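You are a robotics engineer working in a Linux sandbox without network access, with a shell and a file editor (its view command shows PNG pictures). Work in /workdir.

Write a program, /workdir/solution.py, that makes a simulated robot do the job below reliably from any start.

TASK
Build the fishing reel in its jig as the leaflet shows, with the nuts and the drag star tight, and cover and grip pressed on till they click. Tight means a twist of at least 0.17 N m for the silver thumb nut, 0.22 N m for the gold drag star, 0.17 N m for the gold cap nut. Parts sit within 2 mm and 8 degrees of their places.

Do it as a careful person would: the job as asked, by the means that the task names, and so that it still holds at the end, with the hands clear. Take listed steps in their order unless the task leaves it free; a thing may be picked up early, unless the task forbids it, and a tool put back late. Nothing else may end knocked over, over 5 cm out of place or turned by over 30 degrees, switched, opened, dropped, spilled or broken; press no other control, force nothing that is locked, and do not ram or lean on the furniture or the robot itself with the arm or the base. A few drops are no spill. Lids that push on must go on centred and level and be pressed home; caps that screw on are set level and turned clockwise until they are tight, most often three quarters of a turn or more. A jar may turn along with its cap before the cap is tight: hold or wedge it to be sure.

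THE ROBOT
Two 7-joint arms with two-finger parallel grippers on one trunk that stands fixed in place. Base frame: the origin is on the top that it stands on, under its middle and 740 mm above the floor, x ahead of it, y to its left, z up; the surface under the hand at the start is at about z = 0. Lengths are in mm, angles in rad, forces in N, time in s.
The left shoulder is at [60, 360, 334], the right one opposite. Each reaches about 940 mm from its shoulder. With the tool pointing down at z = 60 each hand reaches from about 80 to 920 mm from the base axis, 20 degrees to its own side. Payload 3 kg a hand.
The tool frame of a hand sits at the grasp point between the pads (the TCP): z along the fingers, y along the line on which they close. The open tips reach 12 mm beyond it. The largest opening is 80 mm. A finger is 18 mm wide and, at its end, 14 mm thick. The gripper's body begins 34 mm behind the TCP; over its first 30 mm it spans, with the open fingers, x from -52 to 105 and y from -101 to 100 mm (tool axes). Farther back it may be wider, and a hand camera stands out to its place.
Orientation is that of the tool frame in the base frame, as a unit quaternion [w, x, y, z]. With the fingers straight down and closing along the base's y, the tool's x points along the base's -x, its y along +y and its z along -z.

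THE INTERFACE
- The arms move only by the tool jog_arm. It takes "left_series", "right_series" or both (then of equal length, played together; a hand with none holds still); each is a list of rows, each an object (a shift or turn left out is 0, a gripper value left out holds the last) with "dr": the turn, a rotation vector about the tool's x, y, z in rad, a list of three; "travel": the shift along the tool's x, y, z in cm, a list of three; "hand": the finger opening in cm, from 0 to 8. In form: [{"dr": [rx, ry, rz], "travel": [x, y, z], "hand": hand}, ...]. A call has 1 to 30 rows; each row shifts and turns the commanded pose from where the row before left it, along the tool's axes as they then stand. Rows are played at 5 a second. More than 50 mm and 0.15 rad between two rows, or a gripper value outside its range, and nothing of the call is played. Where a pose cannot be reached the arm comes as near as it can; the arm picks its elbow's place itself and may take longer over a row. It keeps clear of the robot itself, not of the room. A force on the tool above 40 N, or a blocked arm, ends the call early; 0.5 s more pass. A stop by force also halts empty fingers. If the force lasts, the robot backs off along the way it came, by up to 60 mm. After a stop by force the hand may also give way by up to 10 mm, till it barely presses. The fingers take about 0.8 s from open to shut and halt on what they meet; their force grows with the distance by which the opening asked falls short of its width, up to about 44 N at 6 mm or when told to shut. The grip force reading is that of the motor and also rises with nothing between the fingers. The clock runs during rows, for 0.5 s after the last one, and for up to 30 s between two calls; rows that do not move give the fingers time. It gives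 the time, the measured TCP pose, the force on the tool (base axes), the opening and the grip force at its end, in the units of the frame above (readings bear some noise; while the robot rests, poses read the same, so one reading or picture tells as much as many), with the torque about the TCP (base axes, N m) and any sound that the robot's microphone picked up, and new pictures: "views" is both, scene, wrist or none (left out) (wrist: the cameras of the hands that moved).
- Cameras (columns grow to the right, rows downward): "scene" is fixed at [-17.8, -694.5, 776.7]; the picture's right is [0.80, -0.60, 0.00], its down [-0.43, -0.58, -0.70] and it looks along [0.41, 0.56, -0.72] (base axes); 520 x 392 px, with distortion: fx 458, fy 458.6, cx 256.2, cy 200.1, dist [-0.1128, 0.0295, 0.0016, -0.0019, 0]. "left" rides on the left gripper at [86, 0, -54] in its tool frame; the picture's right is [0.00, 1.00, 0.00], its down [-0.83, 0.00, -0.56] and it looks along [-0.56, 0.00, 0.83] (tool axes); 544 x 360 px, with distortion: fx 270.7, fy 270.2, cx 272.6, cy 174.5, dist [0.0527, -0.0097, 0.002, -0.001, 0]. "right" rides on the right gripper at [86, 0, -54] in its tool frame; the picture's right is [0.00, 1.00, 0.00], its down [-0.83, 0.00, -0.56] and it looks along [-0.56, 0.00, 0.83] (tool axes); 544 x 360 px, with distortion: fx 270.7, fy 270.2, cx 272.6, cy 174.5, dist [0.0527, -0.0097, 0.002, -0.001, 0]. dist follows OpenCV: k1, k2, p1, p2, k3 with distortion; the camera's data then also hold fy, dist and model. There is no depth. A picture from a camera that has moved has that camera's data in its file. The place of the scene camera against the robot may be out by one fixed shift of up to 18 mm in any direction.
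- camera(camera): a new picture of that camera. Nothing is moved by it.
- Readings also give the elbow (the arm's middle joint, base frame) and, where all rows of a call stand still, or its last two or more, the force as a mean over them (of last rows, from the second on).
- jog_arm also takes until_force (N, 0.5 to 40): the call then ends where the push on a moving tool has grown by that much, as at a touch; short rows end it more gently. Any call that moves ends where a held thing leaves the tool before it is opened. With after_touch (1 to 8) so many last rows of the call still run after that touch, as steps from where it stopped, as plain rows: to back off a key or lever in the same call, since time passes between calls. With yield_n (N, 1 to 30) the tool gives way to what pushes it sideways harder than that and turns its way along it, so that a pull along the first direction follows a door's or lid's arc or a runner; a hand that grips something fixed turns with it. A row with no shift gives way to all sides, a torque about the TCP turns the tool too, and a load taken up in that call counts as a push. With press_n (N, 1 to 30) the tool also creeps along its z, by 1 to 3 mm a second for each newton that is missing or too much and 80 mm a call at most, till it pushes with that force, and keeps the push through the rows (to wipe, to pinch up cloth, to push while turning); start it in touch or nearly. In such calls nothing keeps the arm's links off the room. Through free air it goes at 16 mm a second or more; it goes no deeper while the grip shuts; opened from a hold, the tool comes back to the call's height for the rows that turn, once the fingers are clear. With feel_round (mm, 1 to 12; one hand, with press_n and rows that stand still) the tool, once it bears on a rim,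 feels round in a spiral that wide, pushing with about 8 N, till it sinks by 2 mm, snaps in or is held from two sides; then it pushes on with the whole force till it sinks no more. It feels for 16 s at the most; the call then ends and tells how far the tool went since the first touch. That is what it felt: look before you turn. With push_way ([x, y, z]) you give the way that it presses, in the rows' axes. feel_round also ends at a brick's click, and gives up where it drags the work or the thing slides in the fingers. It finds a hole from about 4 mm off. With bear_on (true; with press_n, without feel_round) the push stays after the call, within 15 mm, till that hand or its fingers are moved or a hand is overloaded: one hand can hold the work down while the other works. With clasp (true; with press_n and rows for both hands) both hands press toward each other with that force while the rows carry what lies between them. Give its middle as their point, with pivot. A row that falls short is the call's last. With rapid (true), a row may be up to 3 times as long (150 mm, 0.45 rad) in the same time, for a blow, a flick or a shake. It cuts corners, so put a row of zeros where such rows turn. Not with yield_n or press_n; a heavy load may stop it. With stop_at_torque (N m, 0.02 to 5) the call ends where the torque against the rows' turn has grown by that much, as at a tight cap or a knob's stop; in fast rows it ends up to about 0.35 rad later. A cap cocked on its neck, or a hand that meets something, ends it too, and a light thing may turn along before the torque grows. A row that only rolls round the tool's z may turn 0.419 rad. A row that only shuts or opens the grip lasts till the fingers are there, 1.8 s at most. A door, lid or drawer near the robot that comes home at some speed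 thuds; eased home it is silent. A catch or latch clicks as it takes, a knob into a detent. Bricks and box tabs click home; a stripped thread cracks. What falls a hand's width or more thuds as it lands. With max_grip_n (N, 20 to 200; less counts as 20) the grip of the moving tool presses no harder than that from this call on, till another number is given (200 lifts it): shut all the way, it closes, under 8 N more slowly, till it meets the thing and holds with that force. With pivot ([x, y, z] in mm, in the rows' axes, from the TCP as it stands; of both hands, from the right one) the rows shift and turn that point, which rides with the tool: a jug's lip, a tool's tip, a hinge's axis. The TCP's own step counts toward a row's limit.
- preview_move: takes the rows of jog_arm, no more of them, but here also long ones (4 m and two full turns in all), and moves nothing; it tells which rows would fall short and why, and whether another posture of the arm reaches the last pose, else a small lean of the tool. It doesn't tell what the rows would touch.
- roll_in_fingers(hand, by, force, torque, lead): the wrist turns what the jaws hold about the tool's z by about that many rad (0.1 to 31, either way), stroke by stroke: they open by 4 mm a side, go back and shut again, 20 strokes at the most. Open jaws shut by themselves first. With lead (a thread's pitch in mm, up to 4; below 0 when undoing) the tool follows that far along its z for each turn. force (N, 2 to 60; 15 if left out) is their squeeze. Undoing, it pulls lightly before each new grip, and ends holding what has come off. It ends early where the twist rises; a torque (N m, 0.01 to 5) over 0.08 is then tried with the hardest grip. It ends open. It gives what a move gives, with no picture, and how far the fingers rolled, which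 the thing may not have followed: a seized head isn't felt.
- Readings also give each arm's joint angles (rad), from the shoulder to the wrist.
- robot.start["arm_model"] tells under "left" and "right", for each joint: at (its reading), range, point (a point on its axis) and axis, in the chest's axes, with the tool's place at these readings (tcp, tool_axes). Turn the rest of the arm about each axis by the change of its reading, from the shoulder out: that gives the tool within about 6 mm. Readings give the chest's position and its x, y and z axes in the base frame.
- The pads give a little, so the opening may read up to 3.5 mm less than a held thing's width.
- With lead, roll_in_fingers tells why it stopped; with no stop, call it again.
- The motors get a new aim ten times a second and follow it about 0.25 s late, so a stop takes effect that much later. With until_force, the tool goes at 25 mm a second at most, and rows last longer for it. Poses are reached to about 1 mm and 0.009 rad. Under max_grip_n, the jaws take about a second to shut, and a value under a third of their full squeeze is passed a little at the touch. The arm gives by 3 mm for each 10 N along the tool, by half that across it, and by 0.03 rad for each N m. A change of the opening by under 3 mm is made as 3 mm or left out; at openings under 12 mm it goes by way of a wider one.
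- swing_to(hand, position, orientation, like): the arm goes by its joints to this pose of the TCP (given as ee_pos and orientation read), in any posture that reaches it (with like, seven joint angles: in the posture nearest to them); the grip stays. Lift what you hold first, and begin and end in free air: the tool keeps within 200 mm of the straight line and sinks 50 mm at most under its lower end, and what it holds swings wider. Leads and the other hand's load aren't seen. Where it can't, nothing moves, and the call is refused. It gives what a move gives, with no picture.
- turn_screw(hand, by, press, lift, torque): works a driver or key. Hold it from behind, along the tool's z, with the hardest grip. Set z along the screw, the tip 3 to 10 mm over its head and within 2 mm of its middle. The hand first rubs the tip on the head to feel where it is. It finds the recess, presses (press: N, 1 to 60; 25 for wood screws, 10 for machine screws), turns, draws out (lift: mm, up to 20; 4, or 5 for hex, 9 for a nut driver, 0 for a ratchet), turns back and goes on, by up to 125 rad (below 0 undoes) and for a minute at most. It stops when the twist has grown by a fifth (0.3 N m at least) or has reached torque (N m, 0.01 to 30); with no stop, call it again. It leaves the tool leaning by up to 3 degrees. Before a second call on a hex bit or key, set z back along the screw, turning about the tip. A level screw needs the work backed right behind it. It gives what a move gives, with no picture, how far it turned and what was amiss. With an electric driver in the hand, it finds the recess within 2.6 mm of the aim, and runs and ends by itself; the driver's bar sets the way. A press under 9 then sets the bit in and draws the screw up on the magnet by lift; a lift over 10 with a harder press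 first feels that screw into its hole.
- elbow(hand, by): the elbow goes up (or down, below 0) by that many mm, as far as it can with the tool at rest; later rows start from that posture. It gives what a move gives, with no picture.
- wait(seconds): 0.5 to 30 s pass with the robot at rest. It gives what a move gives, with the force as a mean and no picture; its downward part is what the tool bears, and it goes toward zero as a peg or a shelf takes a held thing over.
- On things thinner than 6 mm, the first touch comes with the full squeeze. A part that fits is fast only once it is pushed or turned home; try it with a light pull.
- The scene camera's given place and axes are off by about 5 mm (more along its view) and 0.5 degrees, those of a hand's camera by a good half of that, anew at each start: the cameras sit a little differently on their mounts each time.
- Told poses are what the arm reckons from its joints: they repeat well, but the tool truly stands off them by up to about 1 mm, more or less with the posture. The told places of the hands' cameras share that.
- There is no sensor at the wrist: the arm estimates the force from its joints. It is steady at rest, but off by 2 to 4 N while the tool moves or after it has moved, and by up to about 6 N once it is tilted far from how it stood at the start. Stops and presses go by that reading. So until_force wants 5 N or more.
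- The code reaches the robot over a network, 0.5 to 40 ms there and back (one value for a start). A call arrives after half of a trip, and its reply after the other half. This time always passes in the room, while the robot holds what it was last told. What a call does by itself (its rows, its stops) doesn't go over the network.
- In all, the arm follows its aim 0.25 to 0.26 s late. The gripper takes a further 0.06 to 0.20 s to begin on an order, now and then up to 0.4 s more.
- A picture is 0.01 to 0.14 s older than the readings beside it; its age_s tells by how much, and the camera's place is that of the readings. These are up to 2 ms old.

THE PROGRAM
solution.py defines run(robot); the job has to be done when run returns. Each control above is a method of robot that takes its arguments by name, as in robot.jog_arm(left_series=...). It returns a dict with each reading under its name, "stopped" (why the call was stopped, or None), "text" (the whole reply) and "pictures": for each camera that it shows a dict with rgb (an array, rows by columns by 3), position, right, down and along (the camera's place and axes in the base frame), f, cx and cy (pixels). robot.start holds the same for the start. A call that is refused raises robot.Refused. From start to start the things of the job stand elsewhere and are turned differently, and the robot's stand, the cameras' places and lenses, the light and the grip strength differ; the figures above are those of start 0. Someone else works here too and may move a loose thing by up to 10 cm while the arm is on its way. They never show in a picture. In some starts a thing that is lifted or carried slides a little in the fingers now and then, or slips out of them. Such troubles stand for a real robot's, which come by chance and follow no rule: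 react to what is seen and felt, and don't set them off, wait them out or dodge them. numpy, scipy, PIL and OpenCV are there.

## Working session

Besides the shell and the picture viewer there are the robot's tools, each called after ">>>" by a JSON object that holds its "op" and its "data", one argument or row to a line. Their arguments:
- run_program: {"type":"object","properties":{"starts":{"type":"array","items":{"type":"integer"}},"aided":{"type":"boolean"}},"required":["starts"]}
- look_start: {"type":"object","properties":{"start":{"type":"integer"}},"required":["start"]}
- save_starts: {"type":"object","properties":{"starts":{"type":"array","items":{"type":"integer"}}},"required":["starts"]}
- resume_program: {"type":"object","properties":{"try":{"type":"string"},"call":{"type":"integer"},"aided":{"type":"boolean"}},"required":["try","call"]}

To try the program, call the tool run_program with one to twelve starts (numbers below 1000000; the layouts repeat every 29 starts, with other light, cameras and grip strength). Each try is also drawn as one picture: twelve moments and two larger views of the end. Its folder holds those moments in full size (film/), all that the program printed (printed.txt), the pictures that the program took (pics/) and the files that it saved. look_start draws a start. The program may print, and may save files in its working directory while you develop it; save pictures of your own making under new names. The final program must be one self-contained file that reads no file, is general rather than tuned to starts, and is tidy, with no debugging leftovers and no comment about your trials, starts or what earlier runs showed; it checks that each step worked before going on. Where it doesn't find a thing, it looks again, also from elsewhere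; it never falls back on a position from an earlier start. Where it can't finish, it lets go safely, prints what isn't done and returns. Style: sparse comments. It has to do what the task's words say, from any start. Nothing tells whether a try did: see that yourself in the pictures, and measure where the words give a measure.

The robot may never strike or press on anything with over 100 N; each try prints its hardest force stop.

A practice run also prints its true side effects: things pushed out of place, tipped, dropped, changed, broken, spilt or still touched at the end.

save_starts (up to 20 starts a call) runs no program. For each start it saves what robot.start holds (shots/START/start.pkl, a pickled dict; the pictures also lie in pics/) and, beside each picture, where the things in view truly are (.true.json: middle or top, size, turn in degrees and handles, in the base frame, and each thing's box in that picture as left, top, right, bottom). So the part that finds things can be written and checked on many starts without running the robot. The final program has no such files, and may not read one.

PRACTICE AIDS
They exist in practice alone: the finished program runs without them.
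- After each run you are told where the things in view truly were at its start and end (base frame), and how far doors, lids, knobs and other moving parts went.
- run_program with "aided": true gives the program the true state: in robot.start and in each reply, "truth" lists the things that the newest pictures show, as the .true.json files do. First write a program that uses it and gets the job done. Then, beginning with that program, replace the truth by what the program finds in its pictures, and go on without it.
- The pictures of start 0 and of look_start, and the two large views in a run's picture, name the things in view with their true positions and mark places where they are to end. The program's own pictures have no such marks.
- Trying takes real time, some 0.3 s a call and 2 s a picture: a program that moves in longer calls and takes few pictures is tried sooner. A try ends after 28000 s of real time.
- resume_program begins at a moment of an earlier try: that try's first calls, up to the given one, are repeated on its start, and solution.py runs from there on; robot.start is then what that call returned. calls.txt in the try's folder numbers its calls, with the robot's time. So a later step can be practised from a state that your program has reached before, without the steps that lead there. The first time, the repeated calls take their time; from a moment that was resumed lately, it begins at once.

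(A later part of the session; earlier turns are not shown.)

```bash
cd /workdir/dev; cat find.py match.py scout.py
```

```text
FLAT = np.array([1, 1, 0, 0, 0, 0.01])


def total(shape, places, views):
    return tally(shape, places, views)[0]


def find_fixture(kind, xs, ys, yaws, views, stance=np.eye(4)):
    shape, grid = shape_of(kind), lattice(xs, ys, deg(yaws)).reshape(-1, 3)
    places = pose(grid * [1, 1, 0]) @ spin(grid[:, 2]) @ stance
    place, _ = climb(lambda p: total(shape, p, views), places, np.zeros(3), 10 * FLAT, 14)
    return Thing(kind, refine(shape, place, views, 8 * FLAT, (8, 8, 6, 6, 4, 3, 2, 1.5), 0.7))


def find_mat(views, centre):
    """The corners of the mat: walls stand at its far and left sides."""
    reach, corners = np.arange(0, 900, 3), np.zeros((2, 2))
    for corner, axis, sign, across in ((1, 0, 1, 450), (1, 1, 1, 150), (0, 1, -1, 150)):
        cells = lattice(sign * reach, np.arange(-across, across, 10), [0])[:, :, 0][..., [axis, 1 - axis, 2]] + centre
        other = sum(view.evidence[view.cells(view.project(cells))][..., 2 * OTHER + 1] * 1.0 * view.shows(cells) for view in views)
        corners[corner, axis] = centre[axis] + sign * reach[np.cumsum(other.sum(1)).argmin()]
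    return corners


def quality(thing, views):
    """How well the pictures bear the thing out, and in how many of them it shows."""
    evidence, most, shown = tally(thing.shape, thing.pose[None], views)[:, 0]
    return evidence / max(most, 1), shown


def convincing(part, views):
    faint = part.kind == "black washer" or part.kind == "pillar" and abs(part.pose[2, 2]) > 0.8
    fit, shown = quality(part, views)
    return fit > (0.15 if faint else 0.25 if part.kind == "pinion" else 0.4) and shown > 0.4


def vanished(part, views):
    """Whether the pictures fail to bear the part out and show the bare bench in its place."""
    cells = [(view, view.cells(view.project(apply(part.pose, part.shape.skin)))) for view in views]
    other = np.hstack([view.evidence[at][view.free[at] > 0, 2 * OTHER + 1] for view, at in cells] + [0])
    return quality(part, views)[0] < 0.1 and other.mean() < (60 if part.shape.radius > 15 else 0)


def sharpness(shape, place, views):
    """How closely the model's edges lie on those of the pictures."""
    terms = [edge_terms(shape, place, view, 1.5) for view in views]
    return sum(t[2].sum() for t in terms) / max(sum(t[4].sum() for t in terms), 1)


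def likeness(kind, place, views):
    return sharpness(shape_of(kind), place, views) + 0.5 * quality(Thing(kind, place), views)[0]


def turned_to_holes(place, views, centre, angles):
    """The head plate turned about a point of its own, so that its holes lie on those in the pictures."""
    rings = np.vstack([np.c_[circle(r, *at), np.full(20, 10)] for at in LONG_RODS + SHORT_RODS for r in (1.3, 4.4)])
    places, worth = place @ pose([*centre, 0]) @ spin(deg(angles)) @ inv(pose([*centre, 0])), np.zeros(len(angles))
    for view in views:
        cells = view.cells(view.project(from_tools(places, rings).reshape(-1, 4, 2, 20, 3)))
        step = np.linalg.norm(np.median(np.diff(view.tone[cells], axis=2)[:, :, 0], 2), axis=2) * view.free[cells].all((2, 3))
        worth += (step / (step + 0.5)).sum(1)
    return places[worth.argmax()] if worth.max() > np.median(worth) + 1 else place


def calibrate(jig, views):
    """Fit the jig and the place of one hand's camera to each other."""
    mount, fits = views[0].mount, []

    def for_mounts(mounts):
        return sum(match(jig.shape, view.frame @ inv(view.told @ mounts) @ place, view)[0] for view in views)

    for quarter in range(4):
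        place, mount[:] = jig.pose @ spin(quarter * np.pi / 2), np.eye(4)
        for size in (1, 0.5):
            place = climb(lambda p: total(jig.shape, p, views), place[None], np.zeros(3), 3 * size * FLAT, 6)[0]
            mount[:] = climb(for_mounts, mount[None].copy(), np.zeros(3), size * np.array([2, 2, 3, 0.004, 0.004, 0.004]), 6)[0]
        place = refine(jig.shape, place, views, 3 * FLAT, (4, 3, 3, 2, 2, 1.5, 1.5, 1.5), 0.3, (3, 3, 5, 0.01, 0.01, 0.01))
        fits.append((sharpness(jig.shape, place, views), place, mount.copy()))
    fit, jig.pose, mount[:] = max(fits, key=lambda f: f[0])
    return fit


def guesses(shape, usual, views, room, count):
    """Random resting places that put a point of the body on a pixel of its material."""
    downs = shape.rests[RANDOM.integers(len(shape.rests), size=count)]
    downs[:count // 2] = usual
    stood = unit(np.cross(downs, -Z) + 1e-6 * X) * np.arccos(-downs[:, 2:])
    leans = RANDOM.normal(size=(count, 3)) * [0.25, 0.25, 0] * RANDOM.integers(2, size=(count, 1))
    rots = turn(leans) @ turn(RANDOM.uniform(0, 7, (count, 1)) * Z) @ turn(stood)
    picks = RANDOM.integers(len(shape.skin), size=(count, 24))
    picks = picks[np.arange(count), np.minimum(shape.skin_normal[picks] @ rots[:, 2, :, None], 0.6).argmax(1)[:, 0]]
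    spots, lowest = (rots @ shape.skin[picks, :, None])[..., 0], (rots[:, 2] @ shape.corners.T).min(1)
    places = []
    for material in np.unique(shape.skin_material):
        found = [np.argwhere((view.evidence[..., 2 * material] > 20) & (view.free > 0)) for view in views]
        owner, pixels = np.repeat(np.arange(len(views)), [len(f) for f in found]), np.vstack(found)[:, ::-1]
        ours = np.flatnonzero(shape.skin_material[picks] == material)
        drawn = RANDOM.integers(max(len(pixels), 1), size=len(ours))
        for k in np.unique(owner[drawn] if len(pixels) else []):
            which, eye, rays = ours[owner[drawn] == k], views[k].eye, views[k].rays(pixels[drawn[owner[drawn] == k]])
            height = points = spots[which, 2] - lowest[which]
            for _ in range(2):
                points = eye + rays * ((height - eye[2]) / np.minimum(rays[:, 2], -0.1))[:, None]
                height = spots[which, 2] - lowest[which] + room.floor(points) + RANDOM.exponential(2, len(which))
            places.append(pose(points - spots[which], rots[which])[room.on_bench(points)])
    return np.vstack(places + [np.zeros((0, 4, 4))])


def merit(kind, places, views, room):
    """The pictures' evidence for each place, less a share where the body would float, sink or lean."""
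    shape = shape_of(kind)
    corners = from_tools(places, shape.corners[::max(1, len(shape.corners) // 30)])
    gap = (corners[..., 2] - room.floor(corners, -3)).min(1)
    lean = np.arccos(np.clip((-places[:, 2, :3] @ np.vstack([shape.rests, -Z]).T).max(1), -1, 1))
    doubt = 0.03 * np.maximum(-gap - 1, 0) + 0.01 * np.maximum(gap - 1, 0) + lean * shape.high[2] / 250
    doubt += 0.02 * np.minimum(tilt_of(places), 1.5) + ~room.on_bench(corners).all(1)
    evidence, most, shown = tally(shape, places, views)
    return (evidence - doubt * most) / (shown + 0.7)


def settle(part, views, room, slack=0.4):
    """Fit a loose part's edges; one that has nothing to lean on, or all but rests on a face, is set square."""
    shape = part.shape
    part.pose = refine(shape, part.pose, views, (2, 2, 2, 0.15, 0.15, 0.15), slack=slack)
    down = max(np.vstack([shape.rests, -Z]), key=lambda d: -part.pose[2, :3] @ d)
    square = Thing(part.kind, pose(part.middle, align(part.pose[:3, :3] @ down, -Z)) @ pose(-part.middle) @ part.pose)
    floor = room.plain_floor(square, part)
    lean = np.arccos(np.clip(-part.pose[2, :3] @ down, -1, 1))
    if np.abs(down).max() > 0.999 and lean < (0.05 if floor is None else 0.3):
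        if floor is not None:
            square.pose[2, 3] += floor - apply(square.pose, shape.corners)[:, 2].min()
        part.pose = refine(shape, square.pose, views, (1, 1, 1 if floor is None else 0.2, 0, 0, 0.1), (3, 2, 1.5, 1.5), slack)
    if part.kind == "head plate":
        part.pose = turned_to_holes(part.pose, views, (0, 0), np.arange(-180, 180))
    part.score = merit(part.kind, part.pose[None], views, room)[0] * (0.3 + sharpness(shape, part.pose, views))
    return part


def seated(kind, views, room, near):
    """Parts that stand on their pegs on the boards: there is no doubt what they are."""
    found = []
    for seat in room.seats(kind):
        part = Thing(kind, pose(seat))
        if near is None or np.linalg.norm(part.middle - near) < 30:
            part.pose = climb(lambda p: total(part.shape, p, views), part.pose[None], np.zeros(3), 1.5 * FLAT, 5)[0]
            if quality(part, views)[0] > 0.1:
                found.append(settle(part, views, room))
                part.score += 1000
    return found


def candidates(kind, views, room, number, near):
    shape, found = shape_of(kind), seated(kind, views, room, near)
    places = guesses(shape, usual_down(kind), views, room, 4000)
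    middles = from_tools(places, shape.middle[None])[:, 0]
    scores = merit(kind, places, views, room)
    if near is not None:
        scores[np.linalg.norm(middles - near, axis=1) > 15 + shape.radius / 2] = -np.inf
    for void in room.voids if near is None else ():
        scores[np.linalg.norm(middles - void, axis=1) < 20] = -np.inf
    for _ in range(number):
        if not (scores > 0).any():
            break
        close = np.linalg.norm(middles - middles[scores.argmax()], axis=1) < max(16, 0.7 * shape.radius)
        own = [view for view in views if view.frames(middles[scores.argmax()], shape.radius)]
        spread, fits = np.repeat([2 + shape.radius / 12, 0.25], 3), []
        for group in (close & (tilt_of(places) < 0.8), close & (tilt_of(places) >= 0.8)):
            if group.any():
                fits.append(climb(lambda p: merit(kind, p, own, room), places[group], shape.middle, spread, 12))
        found += [settle(Thing(kind, place), own, room) for place, score in fits if score > 0.7 * max(f[1] for f in fits)]
        scores[close] = -np.inf
    return [part for part in found if not any(part.meets(t) for t in (room.leaflet, *room.trunk, *room.parts))
            and convincing(part, views)]


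def find_parts(kinds, views, room, near=None):
    """The likeliest place for each of these parts, among what the pictures show and nothing known explains."""
    for view in views:
        view.screen(room.things())
        outside = np.ones_like(view.free)
        view.cover(outside, lattice(*(room.mat + [[0, 10], [-12, -12]]).T, [0]).reshape(-1, 3), 0)
        view.free[outside > 0] = 0
    found = [thing for kind in set(kinds) for thing in candidates(kind, views, room, 2 if kind in LARGE else 6, near)]
    found, sites = sorted(found, key=lambda t: -t.score), []
    table = np.zeros((len(kinds), len(found) + len(kinds)))
    picks = {}
    for thing in found:
        site = next((i for i, other in enumerate(sites) if thing.meets(other)), len(sites))
        sites += [thing] * (site == len(sites))
        for row in np.flatnonzero(np.array(kinds) == thing.kind):
            if thing.score > table[row, site]:
                table[row, site], picks[row, site] = thing.score, thing
    return [picks[pair] for pair in zip(*linear_sum_assignment(-table)) if pair in picks]
RANDOM = np.random.default_rng(1)


def match(shape, places, view):
    """For each place: the evidence that the picture gives, the most it could give, and how much is in free view."""
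    local, n = (inv(view.frame) @ places).astype(np.float32), shape.detail
    rot, shift = local[:, :3, :3], local[:, None, :3, 3]
    eyes = -(shift @ rot)[:, 0] - shape.middle
    outlooks, which = np.unique((eyes @ OUTLOOKS.T).argmax(1), return_inverse=True)
    rows = np.array([shape.sketch(o) for o in outlooks])[which]
    points = rows[..., :3] @ rot.mT + shift
    tip, way = points[:, n:], rows[:, n:, 3:6] @ rot.mT
    way = way[..., :2] * tip[..., 2:] - tip[..., :2] * way[..., 2:]
    slant = np.round(np.arctan2(way[..., 0], -way[..., 1]) * (8 / np.pi)).astype(int) % 8
    aside = (rows[:, :n, 3:6] @ places[:, 2, :3, None].astype(np.float32))[..., 0] < 0.55
    layer = np.hstack([2 * rows[:, :n, 6].astype(int) + aside, 12 + slant])
    row, column = view.cells(view.pixels(points))
    weight = rows[..., 7] * view.free[row, column]
    best = np.where(layer == 2 * SILVER + 1, 0.3, 1)
    return (weight * view.evidence[row, column, layer]).sum(1) / 100, (weight * best).sum(1), weight.sum(1) / rows[..., 7].sum(1)


def tally(shape, places, views):
    total, middles = np.zeros((3, len(places))), from_tools(places, shape.middle[None])[:, 0]
    for view in views:
        near, batch = np.flatnonzero(view.frames(middles, shape.radius)), 50000 // shape.detail
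        for i in range(0, len(near), batch):
            total[:, near[i:i + batch]] += match(shape, places[near[i:i + batch]], view)
    return total


def gain(shape, places, views):
    evidence, _, shown = tally(shape, places, views)
    return evidence / (shown + 0.7)


def jolted(places, centre, spread, count):
    """Random neighbours of each place, turned about its own centre."""
    places = np.repeat(places, count, 0)
    noise = RANDOM.normal(size=(len(places), 6)) * spread * RANDOM.uniform(0.2, 1.3, (len(places), 1))
    centres = places[:, :3, :3] @ centre + places[:, :3, 3]
    places[:, :3, :3] = turn(noise[:, 3:]) @ places[:, :3, :3]
    places[:, :3, 3] = centres + noise[:, :3] - places[:, :3, :3] @ centre
    return places


def climb(score, places, centre, spread, rounds=9, keep=8):
    """The best place that a narrowing random search finds near the given ones, and its score."""
    scores = score(places)
    for scale in np.geomspace(1, 0.12, rounds):
        best = np.argsort(-scores)[:keep]
        fresh = jolted(places[best], centre, scale * np.array(spread), 100 // len(best))
        places, scores = np.vstack([places[best], fresh]), np.r_[scores[best], score(fresh)]
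    return places[scores.argmax()], scores.max()


def edge_terms(shape, place, view, reach):
    """The model's edge points in view, their offsets to the picture's edges, weights, and pixels per mm of shift."""
    index = shape.seen_edges(apply(inv(place), view.eye))[0]
    index = index[view.shows(apply(place, shape.point[index]))]
    points = apply(place, shape.point[index])
    if not len(index):
        return points, np.zeros(0), np.zeros(0), points, np.zeros(0)
    pixels = view.project(points)
    slopes = np.stack([view.project(points + 0.01 * axis) - pixels for axis in (X, Y, Z)], 1) / 0.01
    along = (shape.tangent[index] @ place[:3, :3].T)[:, None] @ slopes
    normals = unit(along[:, 0])[:, ::-1] * [1, -1]
    offsets, strength = view.edge_offsets(pixels, normals, reach)
    span = np.minimum(shape.length[index] * np.linalg.norm(along[:, 0], axis=1) / 2, 1)
    weights = span * strength / (strength + 0.12) / (1 + (offsets / (0.25 * reach + 0.1)) ** 2)
    return points, offsets, weights, (slopes @ normals[..., None])[..., 0], span


def refine(shape, place, views, spread, reaches=(4, 3, 2, 1.5, 1.5), slack=0.3, mount_spread=None, axes=None):
    """Fit the model's edges to the pictures; each picture may be off by the slack, and the camera's mount may move."""
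    slack, spread = np.broadcast_to(slack, len(views)), np.array(spread, float)
    free = np.r_[spread, np.zeros(6) if mount_spread is None else mount_spread, np.repeat(slack, 3)]
    stiffness, moved = 1 / np.maximum(free, 1e-6) ** 2, np.zeros(len(free))
    for reach in reaches:
        normal, pull = np.diag(stiffness), -stiffness * moved
        frame = pose(apply(place, shape.middle)) if axes is None else axes
        for k, view in enumerate(views):
            own = slice(12 + 3 * k, 15 + 3 * k)
            points, offsets, weights, slope, _ = edge_terms(shape, shifted(place, moved[own]), view, reach)
            jac = np.zeros((len(points), len(free)))
            jac[:, own] = slope
            jac[:, :3], jac[:, 3:6] = (v @ frame[:3, :3] for v in (slope, np.cross(points - frame[:3, 3], slope)))
            jac[:, 6:9], jac[:, 9:12] = (-v @ view.frame[:3, :3] for v in (slope, np.cross(points - view.eye, slope)))
            normal += jac.T @ (jac * weights[:, None])
            pull += jac.T @ (weights * offsets)
        step = np.linalg.solve(normal, pull)
        moved += step
        place = frame @ pose(step[:3], turn(step[3:6])) @ inv(frame) @ place
        if mount_spread is not None:
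            views[0].mount[:] = views[0].mount @ pose(step[6:9], turn(step[9:12]))
    return place
class Scout:
    """Chooses where the hand cameras look from."""

    def __init__(self, arms, room):
        self.arms, self.room = arms, room

    def sees(self, arm, q, tools, points, screens):
        """For each tool pose, which points its camera has in free view."""
        eyes = from_tools(tools, CAMERA[None])
        p = into_tools(tools, points) - CAMERA
        depth = p @ CAMERA_AXIS
        down = p @ np.cross(CAMERA_AXIS, Y)
        seen = (np.abs(p[..., 1]) < 0.9 * depth) & (down > -0.58 * depth) & (down < 0.24 * depth)
        _, own, radii = link_balls(arm.chain, q)
        far = link_balls(arm.other.chain, arm.other.home)[1][0]
        ways = unit(points - eyes)
        for ball, radius in [*zip(own[:, :11].swapaxes(0, 1), radii), *zip(far[:6], radii)]:
            to_ball = ball.reshape(-1, 1, 3) - eyes
            along = np.clip((to_ball * ways).sum(2), 0, np.linalg.norm(points - eyes, axis=2))
            seen &= np.linalg.norm(to_ball - along[..., None] * ways, axis=2) > radius
        for thing in screens:
            back = inv(thing.pose)
            for row, eye in zip(seen, eyes):
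                row[row] = ~thing.shape.hides(apply(back, points[row]), apply(back, eye[0]))
        return seen

    def stances(self, arm, tools, swivels):
        """Those of the tool poses that the arm can take, with postures and costs."""
        q, cost = arm.postures(tools, swivels)
        ok = np.isfinite(cost)
        if ok.any():
            ok[ok] = arm.free_room(q[ok], arm.other.home) > 12
        return tools[ok], q[ok], cost[ok], ok

    def bench_cells(self):
        cells = np.array(list(product(range(35, 630, 30), range(-570, 700, 30), [10.0])))
        keep = (self.room.wall_distance(cells) > 10) & (np.linalg.norm(cells[:, :2], axis=1) > 65)
        for arm in self.arms:
            keep &= np.linalg.norm((cells - arm.chain.point[0])[:, :2], axis=1) > 105
        beside = apply(inv(self.room.leaflet.pose), cells)
        return cells[keep & self.room.on_bench(cells) & ((beside[:, 0] < -5) | (np.abs(beside[:, 2]) > 215))]

    def survey(self, times=2, offset=0.0):
        """Pictures that show each spot of the bench so many times."""
        cells, options, seen = self.bench_cells(), [], []
        for arm in self.arms:
            targets = product(np.arange(120, 560, 85) + offset, arm.side * (np.arange(-40, 560, 85) + offset), [0])
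            tools = np.vstack([view_poses(t, [310], [3, 22], range(0, 360, 45)) for t in np.array(list(targets))])
            tools, q, cost, _ = self.stances(arm, tools, (0.0,))
            ways = from_tools(tools, CAMERA[None]) - cells
            clear = self.sees(arm, q, tools, cells, [self.room.leaflet, *self.room.trunk])
            seen.append(clear & (np.linalg.norm(ways, axis=2) < 430))
            options += zip([arm] * len(q), tools, q, cost)
        seen, costs = np.vstack(seen), np.array([o[3] for o in options])
        eyes = np.array([apply(o[1], CAMERA) for o in options])
        wanted, chosen = np.full(len(cells), times), []
        while True:
            gain = seen @ np.maximum(wanted, 0) ** 0.5 / (1 + costs / 3)
            best = gain.argmax()
            if gain[best] < 1.5:
                break
            chosen.append(options[best])
            wanted -= seen[best]
            seen[np.linalg.norm(eyes - eyes[best], axis=1) < 70] &= ~seen[best]
        views = []
        while chosen:
            arm, tool, q, _ = chosen.pop(int(np.argmin([np.linalg.norm(o[2] - o[0].joints) + 9 * o[0].side for o in chosen])))
            views += self.look_from(arm, tool, q)
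        return views

    def look_from(self, arm, tool, q):
        try:
            arm.other.park()
            arm.travel(q, tool)
        except Trouble:
            return []
        return [arm.look()]

    def look_at(self, target, distance=150, earlier=(), slope=15, arms=None, without=()):
        """A close picture of the target, from another side than the earlier ones."""
        target, options = np.array(target, float), []
        distances, slopes = distance + np.array([0, 40, 90, 170]), np.clip(slope + np.array([0, -14, 14]), 0, 55)
        tools = view_poses(target, distances, slopes, range(0, 360, 30))
        price = np.array([0.7 * i + 0.3 * (j > 0) + 0.25 * RANDOM.random() for i, j, _ in product(range(4), range(3), range(12))])
        ways = unit(from_tools(tools, CAMERA[None])[:, 0] - target)
        for view in earlier:
            price += 6 * np.maximum(0, deg(45) - np.arccos(np.clip(ways @ unit(view.eye - target), -1, 1)))
        rim = target + np.vstack([12 * np.eye(3), -12 * np.eye(3)[:2]])
        screens = [t for t in self.room.things(without) if np.linalg.norm(t.middle - target) < 120 + t.shape.radius]
        for arm in arms or self.arms:
            free, q, cost, ok = self.stances(arm, tools, (0.0, 0.7, -0.7))
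            if len(q):
                hidden = 1 - self.sees(arm, q, free, rim, screens).mean(1)
                cost += price[ok] + 6 * hidden + 0.15 * np.linalg.norm(q - arm.joints, axis=1)
                options += [(c + 0.4 * (not arm.other.parked), arm, t, p) for c, t, p in zip(cost, free, q)]
        for _, arm, tool, q in sorted(options, key=lambda o: o[0])[:4]:
            for view in self.look_from(arm, tool, q):
                return [view]
        return []
```

```bash
cd /workdir/dev; cat grasp.py arm.py
```

```text
# How far the hand moves with a sideways push on a thread, in mm for each newton.
GIVE = np.array([0.1, 0.1, 0])


class Hand(Arm):
    """An arm, and what it does with its fingers."""

    def close_on(self, kind, width, force=GENTLE):
        self.grip(0, force)
        if not -3.5 < self.gap - width < 2:
            raise Trouble(f"the {kind} is not held as it should be")

    def take(self, part, hold, width):
        """Come down on the part and grip it."""
        tool = part.pose @ hold
        self.move(shifted(tool, Z * 30), shifted(tool, Z * 12), until_force=12)
        self.jog(tool, step=3, until_force=8)
        if self.tool[2, 3] - tool[2, 3] > 2.5:
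            raise Trouble(f"something is in the way at the {part.kind}")
        self.close_on(part.kind, width)
        log("  gap", self.gap, width, self.read("finger_force"), (inv(tool) @ self.tool)[:3, 3], self.read("contact_force"))  #D
        self.room.remove(part)
        held = inv(self.tool) @ part.pose
        self.load, self.load_gap, self.load_down = part, self.gap, -tool[2, :3]
        self.load_pose = self.load_seen = shifted(held, Y * (inv(hold)[1, 3] - held[1, 3]))
        view = self.look()
        if part.kind == "head plate":
            view.screen([])
            turned = turned_to_holes(view.tool @ self.load_pose, [view], SHAFT, np.arange(-15, 15.1, 0.5))
            log("  holes", np.degrees(yaw_of(turned @ inv(view.tool @ self.load_pose))))  #D
            self.load_pose = self.load_seen = inv(view.tool) @ turned
        self.has_slid(view, (X, -X))
        self.load_seen = self.fit_load(view, self.load_seen)

    def fit_load(self, view, guess):
        spread, reaches = (0.5, 0.3, 1, 0.003, 0.04, 0.003), (3, 2, 1.5, 1.5)
        return inv(view.tool) @ refine(self.load.shape, view.tool @ guess, [view], spread, reaches, 0.01, axes=view.tool)

    def has_slid(self, view, ways=None):
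        """Whether the picture shows the load to have slid between the pads, as by its weight; if so, follow it."""
        shape, ways = self.load.shape, unit(np.array(ways or (self.load_down, -view.tool[2, :3])) * [1, 0, 1])
        view.screen([])
        guesses = shifted(self.load_seen, np.vstack([np.outer(np.arange(2, 13), way) for way in ways]))
        likeliest = np.argsort(-total(shape, view.tool @ guesses, [view]))[:3]
        fits = [self.fit_load(view, guess) for guess in (self.load_seen, *guesses[likeliest])]
        marks = np.array([likeness(self.load.kind, view.tool @ fit, [view]) for fit in fits]) - [0, 0.1, 0.1, 0.1]
        seen = fits[marks.argmax()]
        before, now = (apply(view.tool @ place, shape.corners) for place in (self.load_seen, seen))
        shift, pixels = (np.linalg.norm(d, axis=1).mean() for d in (now - before, view.project(now) - view.project(before)))
        log("   held", (now - before).mean(0) @ view.tool[:3, :3], "px", pixels, marks, "true", off_truth(Thing(self.load.kind, view.tool @ self.load_pose), view.tool))  #D
        note(view, "held", [Thing(self.load.kind, view.tool @ seen)])  #D
        if shift < 2 or pixels < 3:
            return False
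        log("   SLID")  #D
        self.load_pose, self.load_seen = seen @ inv(self.load_seen) @ self.load_pose, seen
        return True

    def let_go(self, height):
        """Open the fingers a little, and rise to the height."""
        self.load = None
        self.grip(max(self.gap + 7, 13))
        self.jog(shifted(self.aim, Z * max(10, height - self.aim[2, 3])), step=12, until_force=15)

    def withdraw(self):
        for _ in range(5):
            if self.tool_room(self.tool[None])[0] > 12:
                break
            self.jog(shifted(self.aim, Z * 30), step=10, until_force=15)

    def lowest_hover(self, tool, q, rise):
        """The lowest free place over the tool pose, and the posture for it."""
        tools = shifted(tool, (rise + np.arange(0, 130, 8.0))[:, None] * Z)
        joints, slack = self.chain.solve(tools, q, rounds=20)
        ok = (self.free_room(joints, self.other.home) > 12) & (slack > 0.03)
        best = ok.argmax() if ok.any() else max((slack > 0.03).sum() - 1, 0)
        return tools[best], joints[best]

    def hover_over(self, tool, q, rise):
        hover, q = self.lowest_hover(tool, q, rise)
        self.other.park()
        self.travel(q, hover)

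    def lower(self, height):
        """Go straight down; False if the load bears on something before."""
        for _ in range(12):
            reply = self.jog(shifted(self.aim, Z * (height - self.aim[2, 3])), step=2, until_force=8)  #D-reply
            level = self.tool[2, 3]
            log("   lower", level - height, self.read("contact_force"), bool(reply["stopped"]), heard(reply))  #D
            if level < height + 1:
                return True
            self.jog(shifted(self.aim, Z * (level - 2.5 - self.aim[2, 3])), step=1.25)
            if self.tool[2, 3] > level - 1:
                break
        return False

    def feel(self, centre):
        """Bear lightly on the rim and circle outward until the load sinks."""
        level, angles = self.tool[2, 3], np.sqrt(np.arange(20, 1000, 14.0))
        spiral = centre + np.c_[np.cos(angles), np.sin(angles)] * angles[:, None] * 0.1
        for arc in np.array_split(spiral, len(spiral) // 3):
            self.jog(*pose(np.c_[arc, np.full(len(arc), level - 2.2)], self.aim[:3, :3]))
            if self.tool[2, 3] < level - 1.1:
                log("   felt", self.tool[:2, 3] - centre, self.read("contact_force"))  #D
                self.jog(pose([*self.tool[:2, 3], level - 2.2], self.aim[:3, :3]))
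                return True
        log("   felt nothing")  #D
        self.jog(pose([*centre, level - 1], self.aim[:3, :3]), step=1)
        return False

    def press(self, top, gap):
        """Push on the point with upright fingertips until it clicks."""
        tool = pose(top + Z * 12, align(self.aim[:3, 2], -Z) @ self.aim[:3, :3])
        self.grip(gap)
        self.hover_over(tool, self.joints, 30)
        self.move(shifted(tool, Z * 12), until_force=10)
        self.jog(tool, step=3, until_force=7)
        pushes = 0
        for _ in range(20):
            reply = self.jog(shifted(self.aim, -Z))
            log("   press", self.tool[:3, 3] - tool[:3, 3], self.read("contact_force"), heard(reply), reply["stopped"])  #D
            pushes += self.clicks > 0
            if pushes > 2 or reply["stopped"] or self.read("contact_force")[2] > 33:
                break
        self.jog(shifted(self.aim, Z * 45), step=10)

    def leeway(self, part, hold, gap):
        """The angles, clockwise round the part, between which the open hand is free to turn."""
        angles = deg(np.arange(-216, 217, 8))
        q, slack = self.chain.rolled(self.joints, angles)
        free = (slack > 0.45) & (self.link_room(q, self.other.joints) > 2)
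        free &= self.room.hand_room(part.pose @ spin(-angles) @ hold, gap, self.room.points([part]))[0] > 3
        spans = ndimage.label(free | (np.abs(angles - STROKE / 2) < STROKE / 2 + 0.01))[0]
        angles = angles[spans == spans[len(angles) // 2]]
        return max(angles[0], angles[-1] - 3 * STROKE), angles[-1]

    def roll(self, part, hold, start, end, pace, **options):
        """Turn round the part from one (angle, height) to another; returns where it ended, and whether by a stop."""
        angles, heights = np.linspace(start, end, int(abs(end[0] - start[0]) / pace) + 2)[1:].T
        arc = shifted(part.pose @ spin(-angles) @ hold, Z * heights[:, None])
        pivot = (inv(hold)[:3, 3] * [1, 1, 0]).tolist()
        stopped = bool(self.jog(*arc, twist=0.45, pivot=pivot, rapid=pace > 0.15, **options)["stopped"])
        return np.array([end[0] + yaw_of(arc[-1] @ inv(self.tool)), end[1]]), stopped

    def wrench(self, part, hold, start, end):
        """Turn a star in short pushes; it is tight when its arms begin to roll out from between the pads."""
        gap, stages = self.gap, np.linspace(start, end, int((end[0] - start[0]) / 0.145) + 2)
        for last, stage in zip(stages, stages[1:]):
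            at = self.roll(part, hold, last, stage, 0.15)[0]
            log("    push", np.degrees(at[0]), self.gap, self.read("finger_force"), self.read("torque")[2])  #D
            if self.gap < gap - 1.1:
                return at, True
        return at, False

    def grip_anew(self, part, hold, start, end, width, force):
        """Open, turn back and grip again. A sideways push while it grips shows where the thread's axis really is."""
        pushes = self.read("contact_force")
        self.grip(1.3 * width)
        pushes -= self.read("contact_force")
        part.pose = shifted(part.pose, pushes * GIVE)
        if self.roll(part, hold, start, end, 0.42)[1] or self.link_room(self.joints, self.other.joints)[0] < -15:
            raise Trouble(f"the hand cannot turn round the {part.kind}")
        self.aim, idle = shifted(self.aim, (self.tool - self.aim)[:3, 3] / 2), self.read("contact_force")
        self.close_on(part.kind, width, force)
        part.pose = shifted(part.pose, (self.read("contact_force") - idle) * GIVE)
        DEV["side"] = pushes[:2], (self.read("contact_force") - idle)[:2]  #D

    def screw(self, part, hold, width):
        """Run the part down its thread in quick strokes, then tighten it till the pads slip. Returns whether that was felt."""
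        (pitch, force), (low, high) = THREADS[part.kind], self.leeway(part, hold, 1.3 * width)
        lead, first, at = pitch / TURN, part.pose, np.array([0, (self.tool - part.pose @ hold)[2, 3]])
        needed, turned, stops = TURN * (6 if at[1] > 4.5 * pitch else at[1] / pitch - 0.7), 0.0, 0
        log("  screw", np.degrees([low, high]), at[1], self.joints)  #D
        while turned < needed + TURN * (3 if stops < 5 else 0.4):
            easy = max(needed - 0.3 * TURN - turned, 0)
            start = np.array([low + ((turned - low + 0.05) % STROKE - 0.1) * (part.kind in SPINS), lead * max(needed - turned, 0)])
            end = start + max(min(high - start[0], easy if easy > 0.1 else STROKE), 0.3) * np.array([1, -lead - 0.2])
            self.grip_anew(part, hold, at, start, width, GENTLE if easy > 0.1 else force)
            if np.linalg.norm((part.pose - first)[:3, 3]) > 5:
                raise Trouble(f"the {part.kind} does not keep to its axis")
            if easy > 0.1:
                at, stopped = self.roll(part, hold, start, end, 0.42)
            elif part.kind in SPINS:
                at, stopped = self.wrench(part, hold, start, end)
                if stopped:
                    log("   tight at", (turned + at[0] - start[0]) / TURN, peek(self, part.kind, True))  #D
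                    return True
            else:
                at, stopped = self.roll(part, hold, start, end, 0.13, **({"stop_at_torque": 0.28} if stops < 3 else {}))
                stops += stopped or stops >= 3
            turned += max(at[0] - start[0], 0.02)
            log("   stroke", np.degrees(start[0]), np.degrees(at[0] - start[0]), stopped, turned / TURN, self.gap, self.read("finger_force"), DEV["side"], (part.pose - first)[:2, 3], self.read("torque")[2], (self.tool - part.pose @ hold)[2, 3], peek(self, part.kind, easy <= 0.1 or turned < 5))  #D
        return stops >= 3
CLUTTER, GENTLE = 110.0, 20


class Trouble(Exception):
    """A step did not go as planned."""


class Refusal(Trouble):
    """The robot turned a call down and did not move."""


class Cramped(Trouble):
    """There is no way to do it with the usual margins."""


class Arm:
    def __init__(self, robot, readings, hand, room):
        self.robot, self.readings, self.hand, self.room = robot, readings, hand, room
        self.side = 1 if hand == "left" else -1
        self.chain = Chain(readings["arm_model"][hand], np.array(readings["chest position"]), readings["chest axes"])
        self.aim = self.tool
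        self.mount, self.white = np.eye(4), white_of(readings["pictures"][hand])
        room.trunk.append(Thing("arm base", pose(self.chain.point[0] * [1, 1, 0])))
        self.other = self.load = self.load_pose = self.load_seen = self.load_gap = self.load_down = None
        self.shut, self.clicks, self.shunned, self.daring = False, 0, [], 0
        rests = [pose([x, y * self.side, z], DOWN) for x, y, z in ((320, 360, 660), (390, 330, 380), (330, 40, 380))]
        self.rests = self.chain.solve(np.array(rests), swivel=0.0)[0]
        self.home = self.rests[0]

    def read(self, name):
        return np.array(self.readings[f"{self.hand}_{name}"])

    @property
    def tool(self):
        return pose(self.read("ee_pos"), Rotation.from_quat(self.read("orientation"), scalar_first=True).as_matrix())

    @property
    def joints(self):
        return self.read("joint angles")

    @property
    def gap(self):
        return float(self.read("finger_gap"))

    @property
    def parked(self):
        return np.abs(self.joints - self.home).max() < 0.15

    def call(self, name, **arguments):
        try:
            reply = getattr(self.robot, name)(**arguments)
        except self.robot.Refused as refusal:
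            raise Refusal(f"{name} was refused: {refusal}") from None
        self.readings.update(reply)
        self.clicks += any(sound in str(reply.get("heard")) for sound in ("snap", "click"))
        return reply

    def look(self):
        picture = self.call("camera", camera=self.hand)["pictures"][self.hand]
        view = View(picture, self.hand, self.tool, self.gap, self.mount, self.white)
        clouds = [apply(self.tool, cloud) for cloud in finger_clouds(self.gap)] + [apply(self.other.tool, BODY_CORNERS)]
        for arm, count in ((self, 13), (self.other, 19)):
            _, balls, radii = link_balls(arm.chain, arm.joints)
            clouds += [ball + radius * OUTLOOKS[::5] for ball, radius in zip(balls[0, 1:count], radii[1:])]
        for cloud in clouds:
            view.cover(view.bare, cloud, 3)
        return view

    def path(self, goals, step, twist):
        poses = [self.aim]
        for goal in goals:
            at = poses[-1]
            shift, rot = goal[:3, 3] - at[:3, 3], rotvec(at[:3, :3].T @ goal[:3, :3])
            n = int(max(1, np.ceil(np.linalg.norm(shift) / step - 0.01), np.ceil(np.linalg.norm(rot) / twist)))
            share = np.arange(1, n + 1)[:, None] / n
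            poses += list(pose(at[:3, 3] + share * shift, at[:3, :3] @ turn(share * rot)))
        return np.array(poses)

    def jog(self, *goals, step=30.0, twist=0.14, **options):
        """Straight moves through the goals; the reply tells whether they were stopped."""
        poses = self.path(goals, step, twist)
        frames = poses @ pose(options.get("pivot", (0, 0, 0)))
        rows = [{"dr": rotvec(move[:3, :3]).tolist(), "travel": (move[:3, 3] / 10).tolist()} for move in inv(frames[:-1]) @ frames[1:]]
        for i in range(0, len(rows), 30):
            reply = self.call("jog_arm", **{f"{self.hand}_series": rows[i:i + 30]}, **options)
            short = "out of reach" in reply["text"]
            if reply["stopped"] or short:
                poses = self.path(goals, 0.2, 0.003)
                poses = poses[[np.linalg.norm((poses - self.tool)[:, :3] * [60, 60, 60, 1], axis=(1, 2)).argmin()]]
                break
        self.aim = poses[-1]
        if short or "measured" in (reply["stopped"] or "") or np.linalg.norm((self.aim - self.tool)[:3, 3]) > 15:
            self.aim = self.tool
        self.mind_load()
        return reply

    def move(self, *goals, **options):
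        reply = self.jog(*goals, **options)
        if reply["stopped"] or np.linalg.norm(self.tool[:3, 3] - goals[-1][:3, 3]) > 4:
            raise Trouble(f"the {self.hand} arm did not get through: {reply['stopped'] or 'out of reach'}")

    def grip(self, gap, force=GENTLE):
        self.call("jog_arm", **{f"{self.hand}_series": [{"hand": float(np.clip(gap, 0, 80)) / 10}]}, max_grip_n=force)
        self.shut = gap == 0

    @property
    def lost_load(self):
        return bool(self.load) and self.gap < self.load_gap - 2

    def mind_load(self):
        if self.lost_load:
            raise Trouble(f"the {self.load.kind} slipped out")

    def link_room(self, q, beside):
        """Distance of the arm from the walls and tall things, and from where the robot would stop it for its own sake."""
        tools, balls, radii = link_balls(self.chain, q)
        moving, size, tall = balls[:, 6:], radii[6:], self.room.points([self.load])
        room = np.minimum(self.room.wall_distance(moving), moving[..., 2] - 10) - 5
        room = np.minimum(room, cKDTree(tall[tall[:, 2] > 40]).query(moving, distance_upper_bound=150)[0]) - size
        far_tool, far, far_radii = link_balls(self.other.chain, beside)
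        far = np.vstack([far[0], apply(far_tool[0], np.array([[0, -65, -70], [0, 65, -70], [85, 0, -65], [0, 0, -20]]))])
        far_radii = np.r_[far_radii, 58, 58, 32, 55]
        own = [(np.linalg.norm(balls[:, 13:, None] - balls[:, None, :7], axis=3) - radii[13:, None] - radii[:7]).min(2) - 30,
               (np.linalg.norm(moving[:, :, None] - far, axis=3) - size[:, None] - far_radii).min(2) - 15,
               hand_distance(into_tools(tools, balls[:, :11]), self.gap) - radii[:11] - np.repeat([22, 0], [3, 8]),
               hand_distance(into_tools(tools, far), self.gap) - far_radii - 26]
        return np.minimum(room.min(1), np.hstack(own).min(1) + self.daring)

    def postures(self, goals, swivels=(0.0, 0.6, -0.6, 1.2, -1.2)):
        """A posture for each tool pose, and its cost (infinite where there is none)."""
        best, cost = np.zeros((len(goals), 7)), np.full(len(goals), np.inf)
        for swivel in swivels:
            todo = np.flatnonzero(cost > 0.3 + abs(swivel) / 2)
            if not len(todo):
                break
            q, slack = self.chain.solve(goals[todo], swivel=swivel)
            room = self.link_room(q, self.other.home)
            new = abs(swivel) / 2 + 6 * np.maximum(0, 0.25 - slack) + np.maximum(0, 25 - room) / 12
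            new += np.maximum(0, 300 - np.linalg.norm((goals[todo, :3, 3] - self.chain.point[0])[:, :2], axis=1)) / 50
            new += sum(8 * (np.abs(q - bad)[:, :6].max(1) < 0.3) for bad in self.shunned)
            new[(slack < 0.04) | (room < 2)] = np.inf
            better = new < cost[todo]
            best[todo[better]], cost[todo[better]] = q[better], new[better]
        return best, cost

    def tool_room(self, tools):
        """Distance of the hand and its load from the things on the bench."""
        points = self.room.points([self.load])
        room = np.minimum(*self.room.hand_room(tools, self.gap, points))
        if self.load:
            held = from_tools(tools @ self.load_pose, self.load.shape.shell[::3])
            room = np.minimum(room, cKDTree(points).query(held, distance_upper_bound=30)[0].min(1) - 2)
            room = np.minimum(room, np.minimum(held[..., 2] - self.room.floor(held, 3), self.room.wall_distance(held)).min(1))
        return room

    def free_room(self, q, beside):
        return np.minimum(self.tool_room(self.chain.forward(q)[0]), self.link_room(q, beside) + 8)

    def waypoints(self, q, count):
        """Postures above and behind this one, and so many random ones round it."""
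        tool = self.chain.forward(q)[0][0]
        out = unit((tool[:3, 3] - self.chain.point[0]) * [1, 1, 0])
        shifts = [up * Z + far * out for up, far in product((50, 130, 230), (-50, 0, 60, 140))]
        shifts += [-50 * tool[:3, 2], -130 * tool[:3, 2], *RANDOM.normal(40 * Z, 50, (count, 3))]
        found, slack = self.chain.solve(shifted(tool, np.array(shifts)), q, rounds=25)
        bent = q + (self.rests[1] - q) * RANDOM.random((count, 1)) * 0.6 + RANDOM.normal(0, 0.3, (count, 7))
        return np.vstack([found[slack > 0.03], bent[self.chain.slack(bent).min(1) > 0.1]])

    def route(self, goal):
        """Postures between which the arm can swing clear of everything, ending with the goal."""
        for count, margin in ((0, 15), (30, 15), (60, 10)):
            nodes = np.vstack([self.joints, goal, self.rests, self.waypoints(self.joints, count), self.waypoints(goal, count)])
            room = self.free_room(nodes, self.other.joints)
            keep = (room > margin - 3) | (np.arange(len(nodes)) < 2)
            path = self.connect(nodes[keep], room[keep] - 3, margin)
            if path:
                return nodes[keep][path[1:]]
        raise Cramped(f"the {self.hand} arm has no free way")

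    def connect(self, nodes, room, margin):
        """The shortest free chain of nodes from the first to the second; only close to a node may it be as tight as there."""
        tools = self.chain.forward(nodes)[0]
        lowest = from_tools(tools @ self.load_pose, self.load.shape.corners)[..., 2].min(1) if self.load else np.inf
        depth = np.clip(CLUTTER - np.minimum(tools[:, 2, 3] - 15, lowest), 0, 30)
        across = np.linalg.norm(tools[:, None, :2, 3] - tools[:, :2, 3], axis=2)
        length, checked = np.linalg.norm(nodes[:, None] - nodes, axis=2) + 0.6 + across * (depth[:, None] + depth) / 2500, set()
        for _ in range(250):
            total, before = dijkstra(length, indices=0, return_predecessors=True)
            if np.isinf(total[1]):
                break
            path = [1]
            while path[0]:
                path.insert(0, before[path[0]])
            for a, b in set(zip(path, path[1:])) - checked:
                n = int(4 + np.linalg.norm(tools[a, :3, 3] - tools[b, :3, 3]) / 12 + np.abs(nodes[a] - nodes[b]).max() * 10)
                need = np.minimum(((np.arange(n)[:, None] * [1, -1] + [0, n - 1]) * 1.5 + room[[a, b]]).min(1), margin)
                if (self.free_room(np.linspace(nodes[a], nodes[b], n), self.other.joints) < need).any():
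                    length[a, b] = length[b, a] = 0
                else:
                    checked.add((a, b))
            if checked.issuperset(zip(path, path[1:])):
                return path
        return None

    def travel(self, q, tool=None):
        """Swing to the posture; one that cannot be got to is shunned from then on."""
        self.shunned.append(q)
        if not any(self.follow(self.route(q), tool) for _ in range(4)):
            raise Trouble(f"the {self.hand} arm does not keep to its way")
        self.shunned.pop()

    def follow(self, nodes, tool):
        """Go through the postures in short swings; False if the robot bends the arm otherwise on the way."""
        stops = [self.joints]
        for node in nodes:
            stops += list(np.linspace(stops[-1], node, int(np.abs(node - stops[-1])[:6].max() / 0.9) + 2)[1:])
        for last, stop in zip(stops, stops[1:]):
            if np.abs(np.subtract(*link_balls(self.chain, [self.joints, last])[1])).max() > 40:
                return False
            way = self.chain.forward(np.linspace(self.joints, stop, 6)[1:])[0]
            if tool is not None and stop is stops[-1]:
                way[-1] = tool
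            try:
                self.swing(way[-1], stop)
            except Refusal:
                self.move(*way)
        return True

    def swing(self, goal, q):
        reply = self.call("swing_to", hand=self.hand, position=goal[:3, 3].tolist(), like=q.tolist(),
                          orientation=Rotation.from_matrix(goal[:3, :3]).as_quat(scalar_first=True).tolist())
        self.aim = self.tool if reply["stopped"] else goal
        if reply["stopped"]:
            raise Trouble(f"the {self.hand} arm was stopped: {reply['stopped']}")
        self.mind_load()

    def park(self):
        if not self.parked:
            self.travel(self.home)
```

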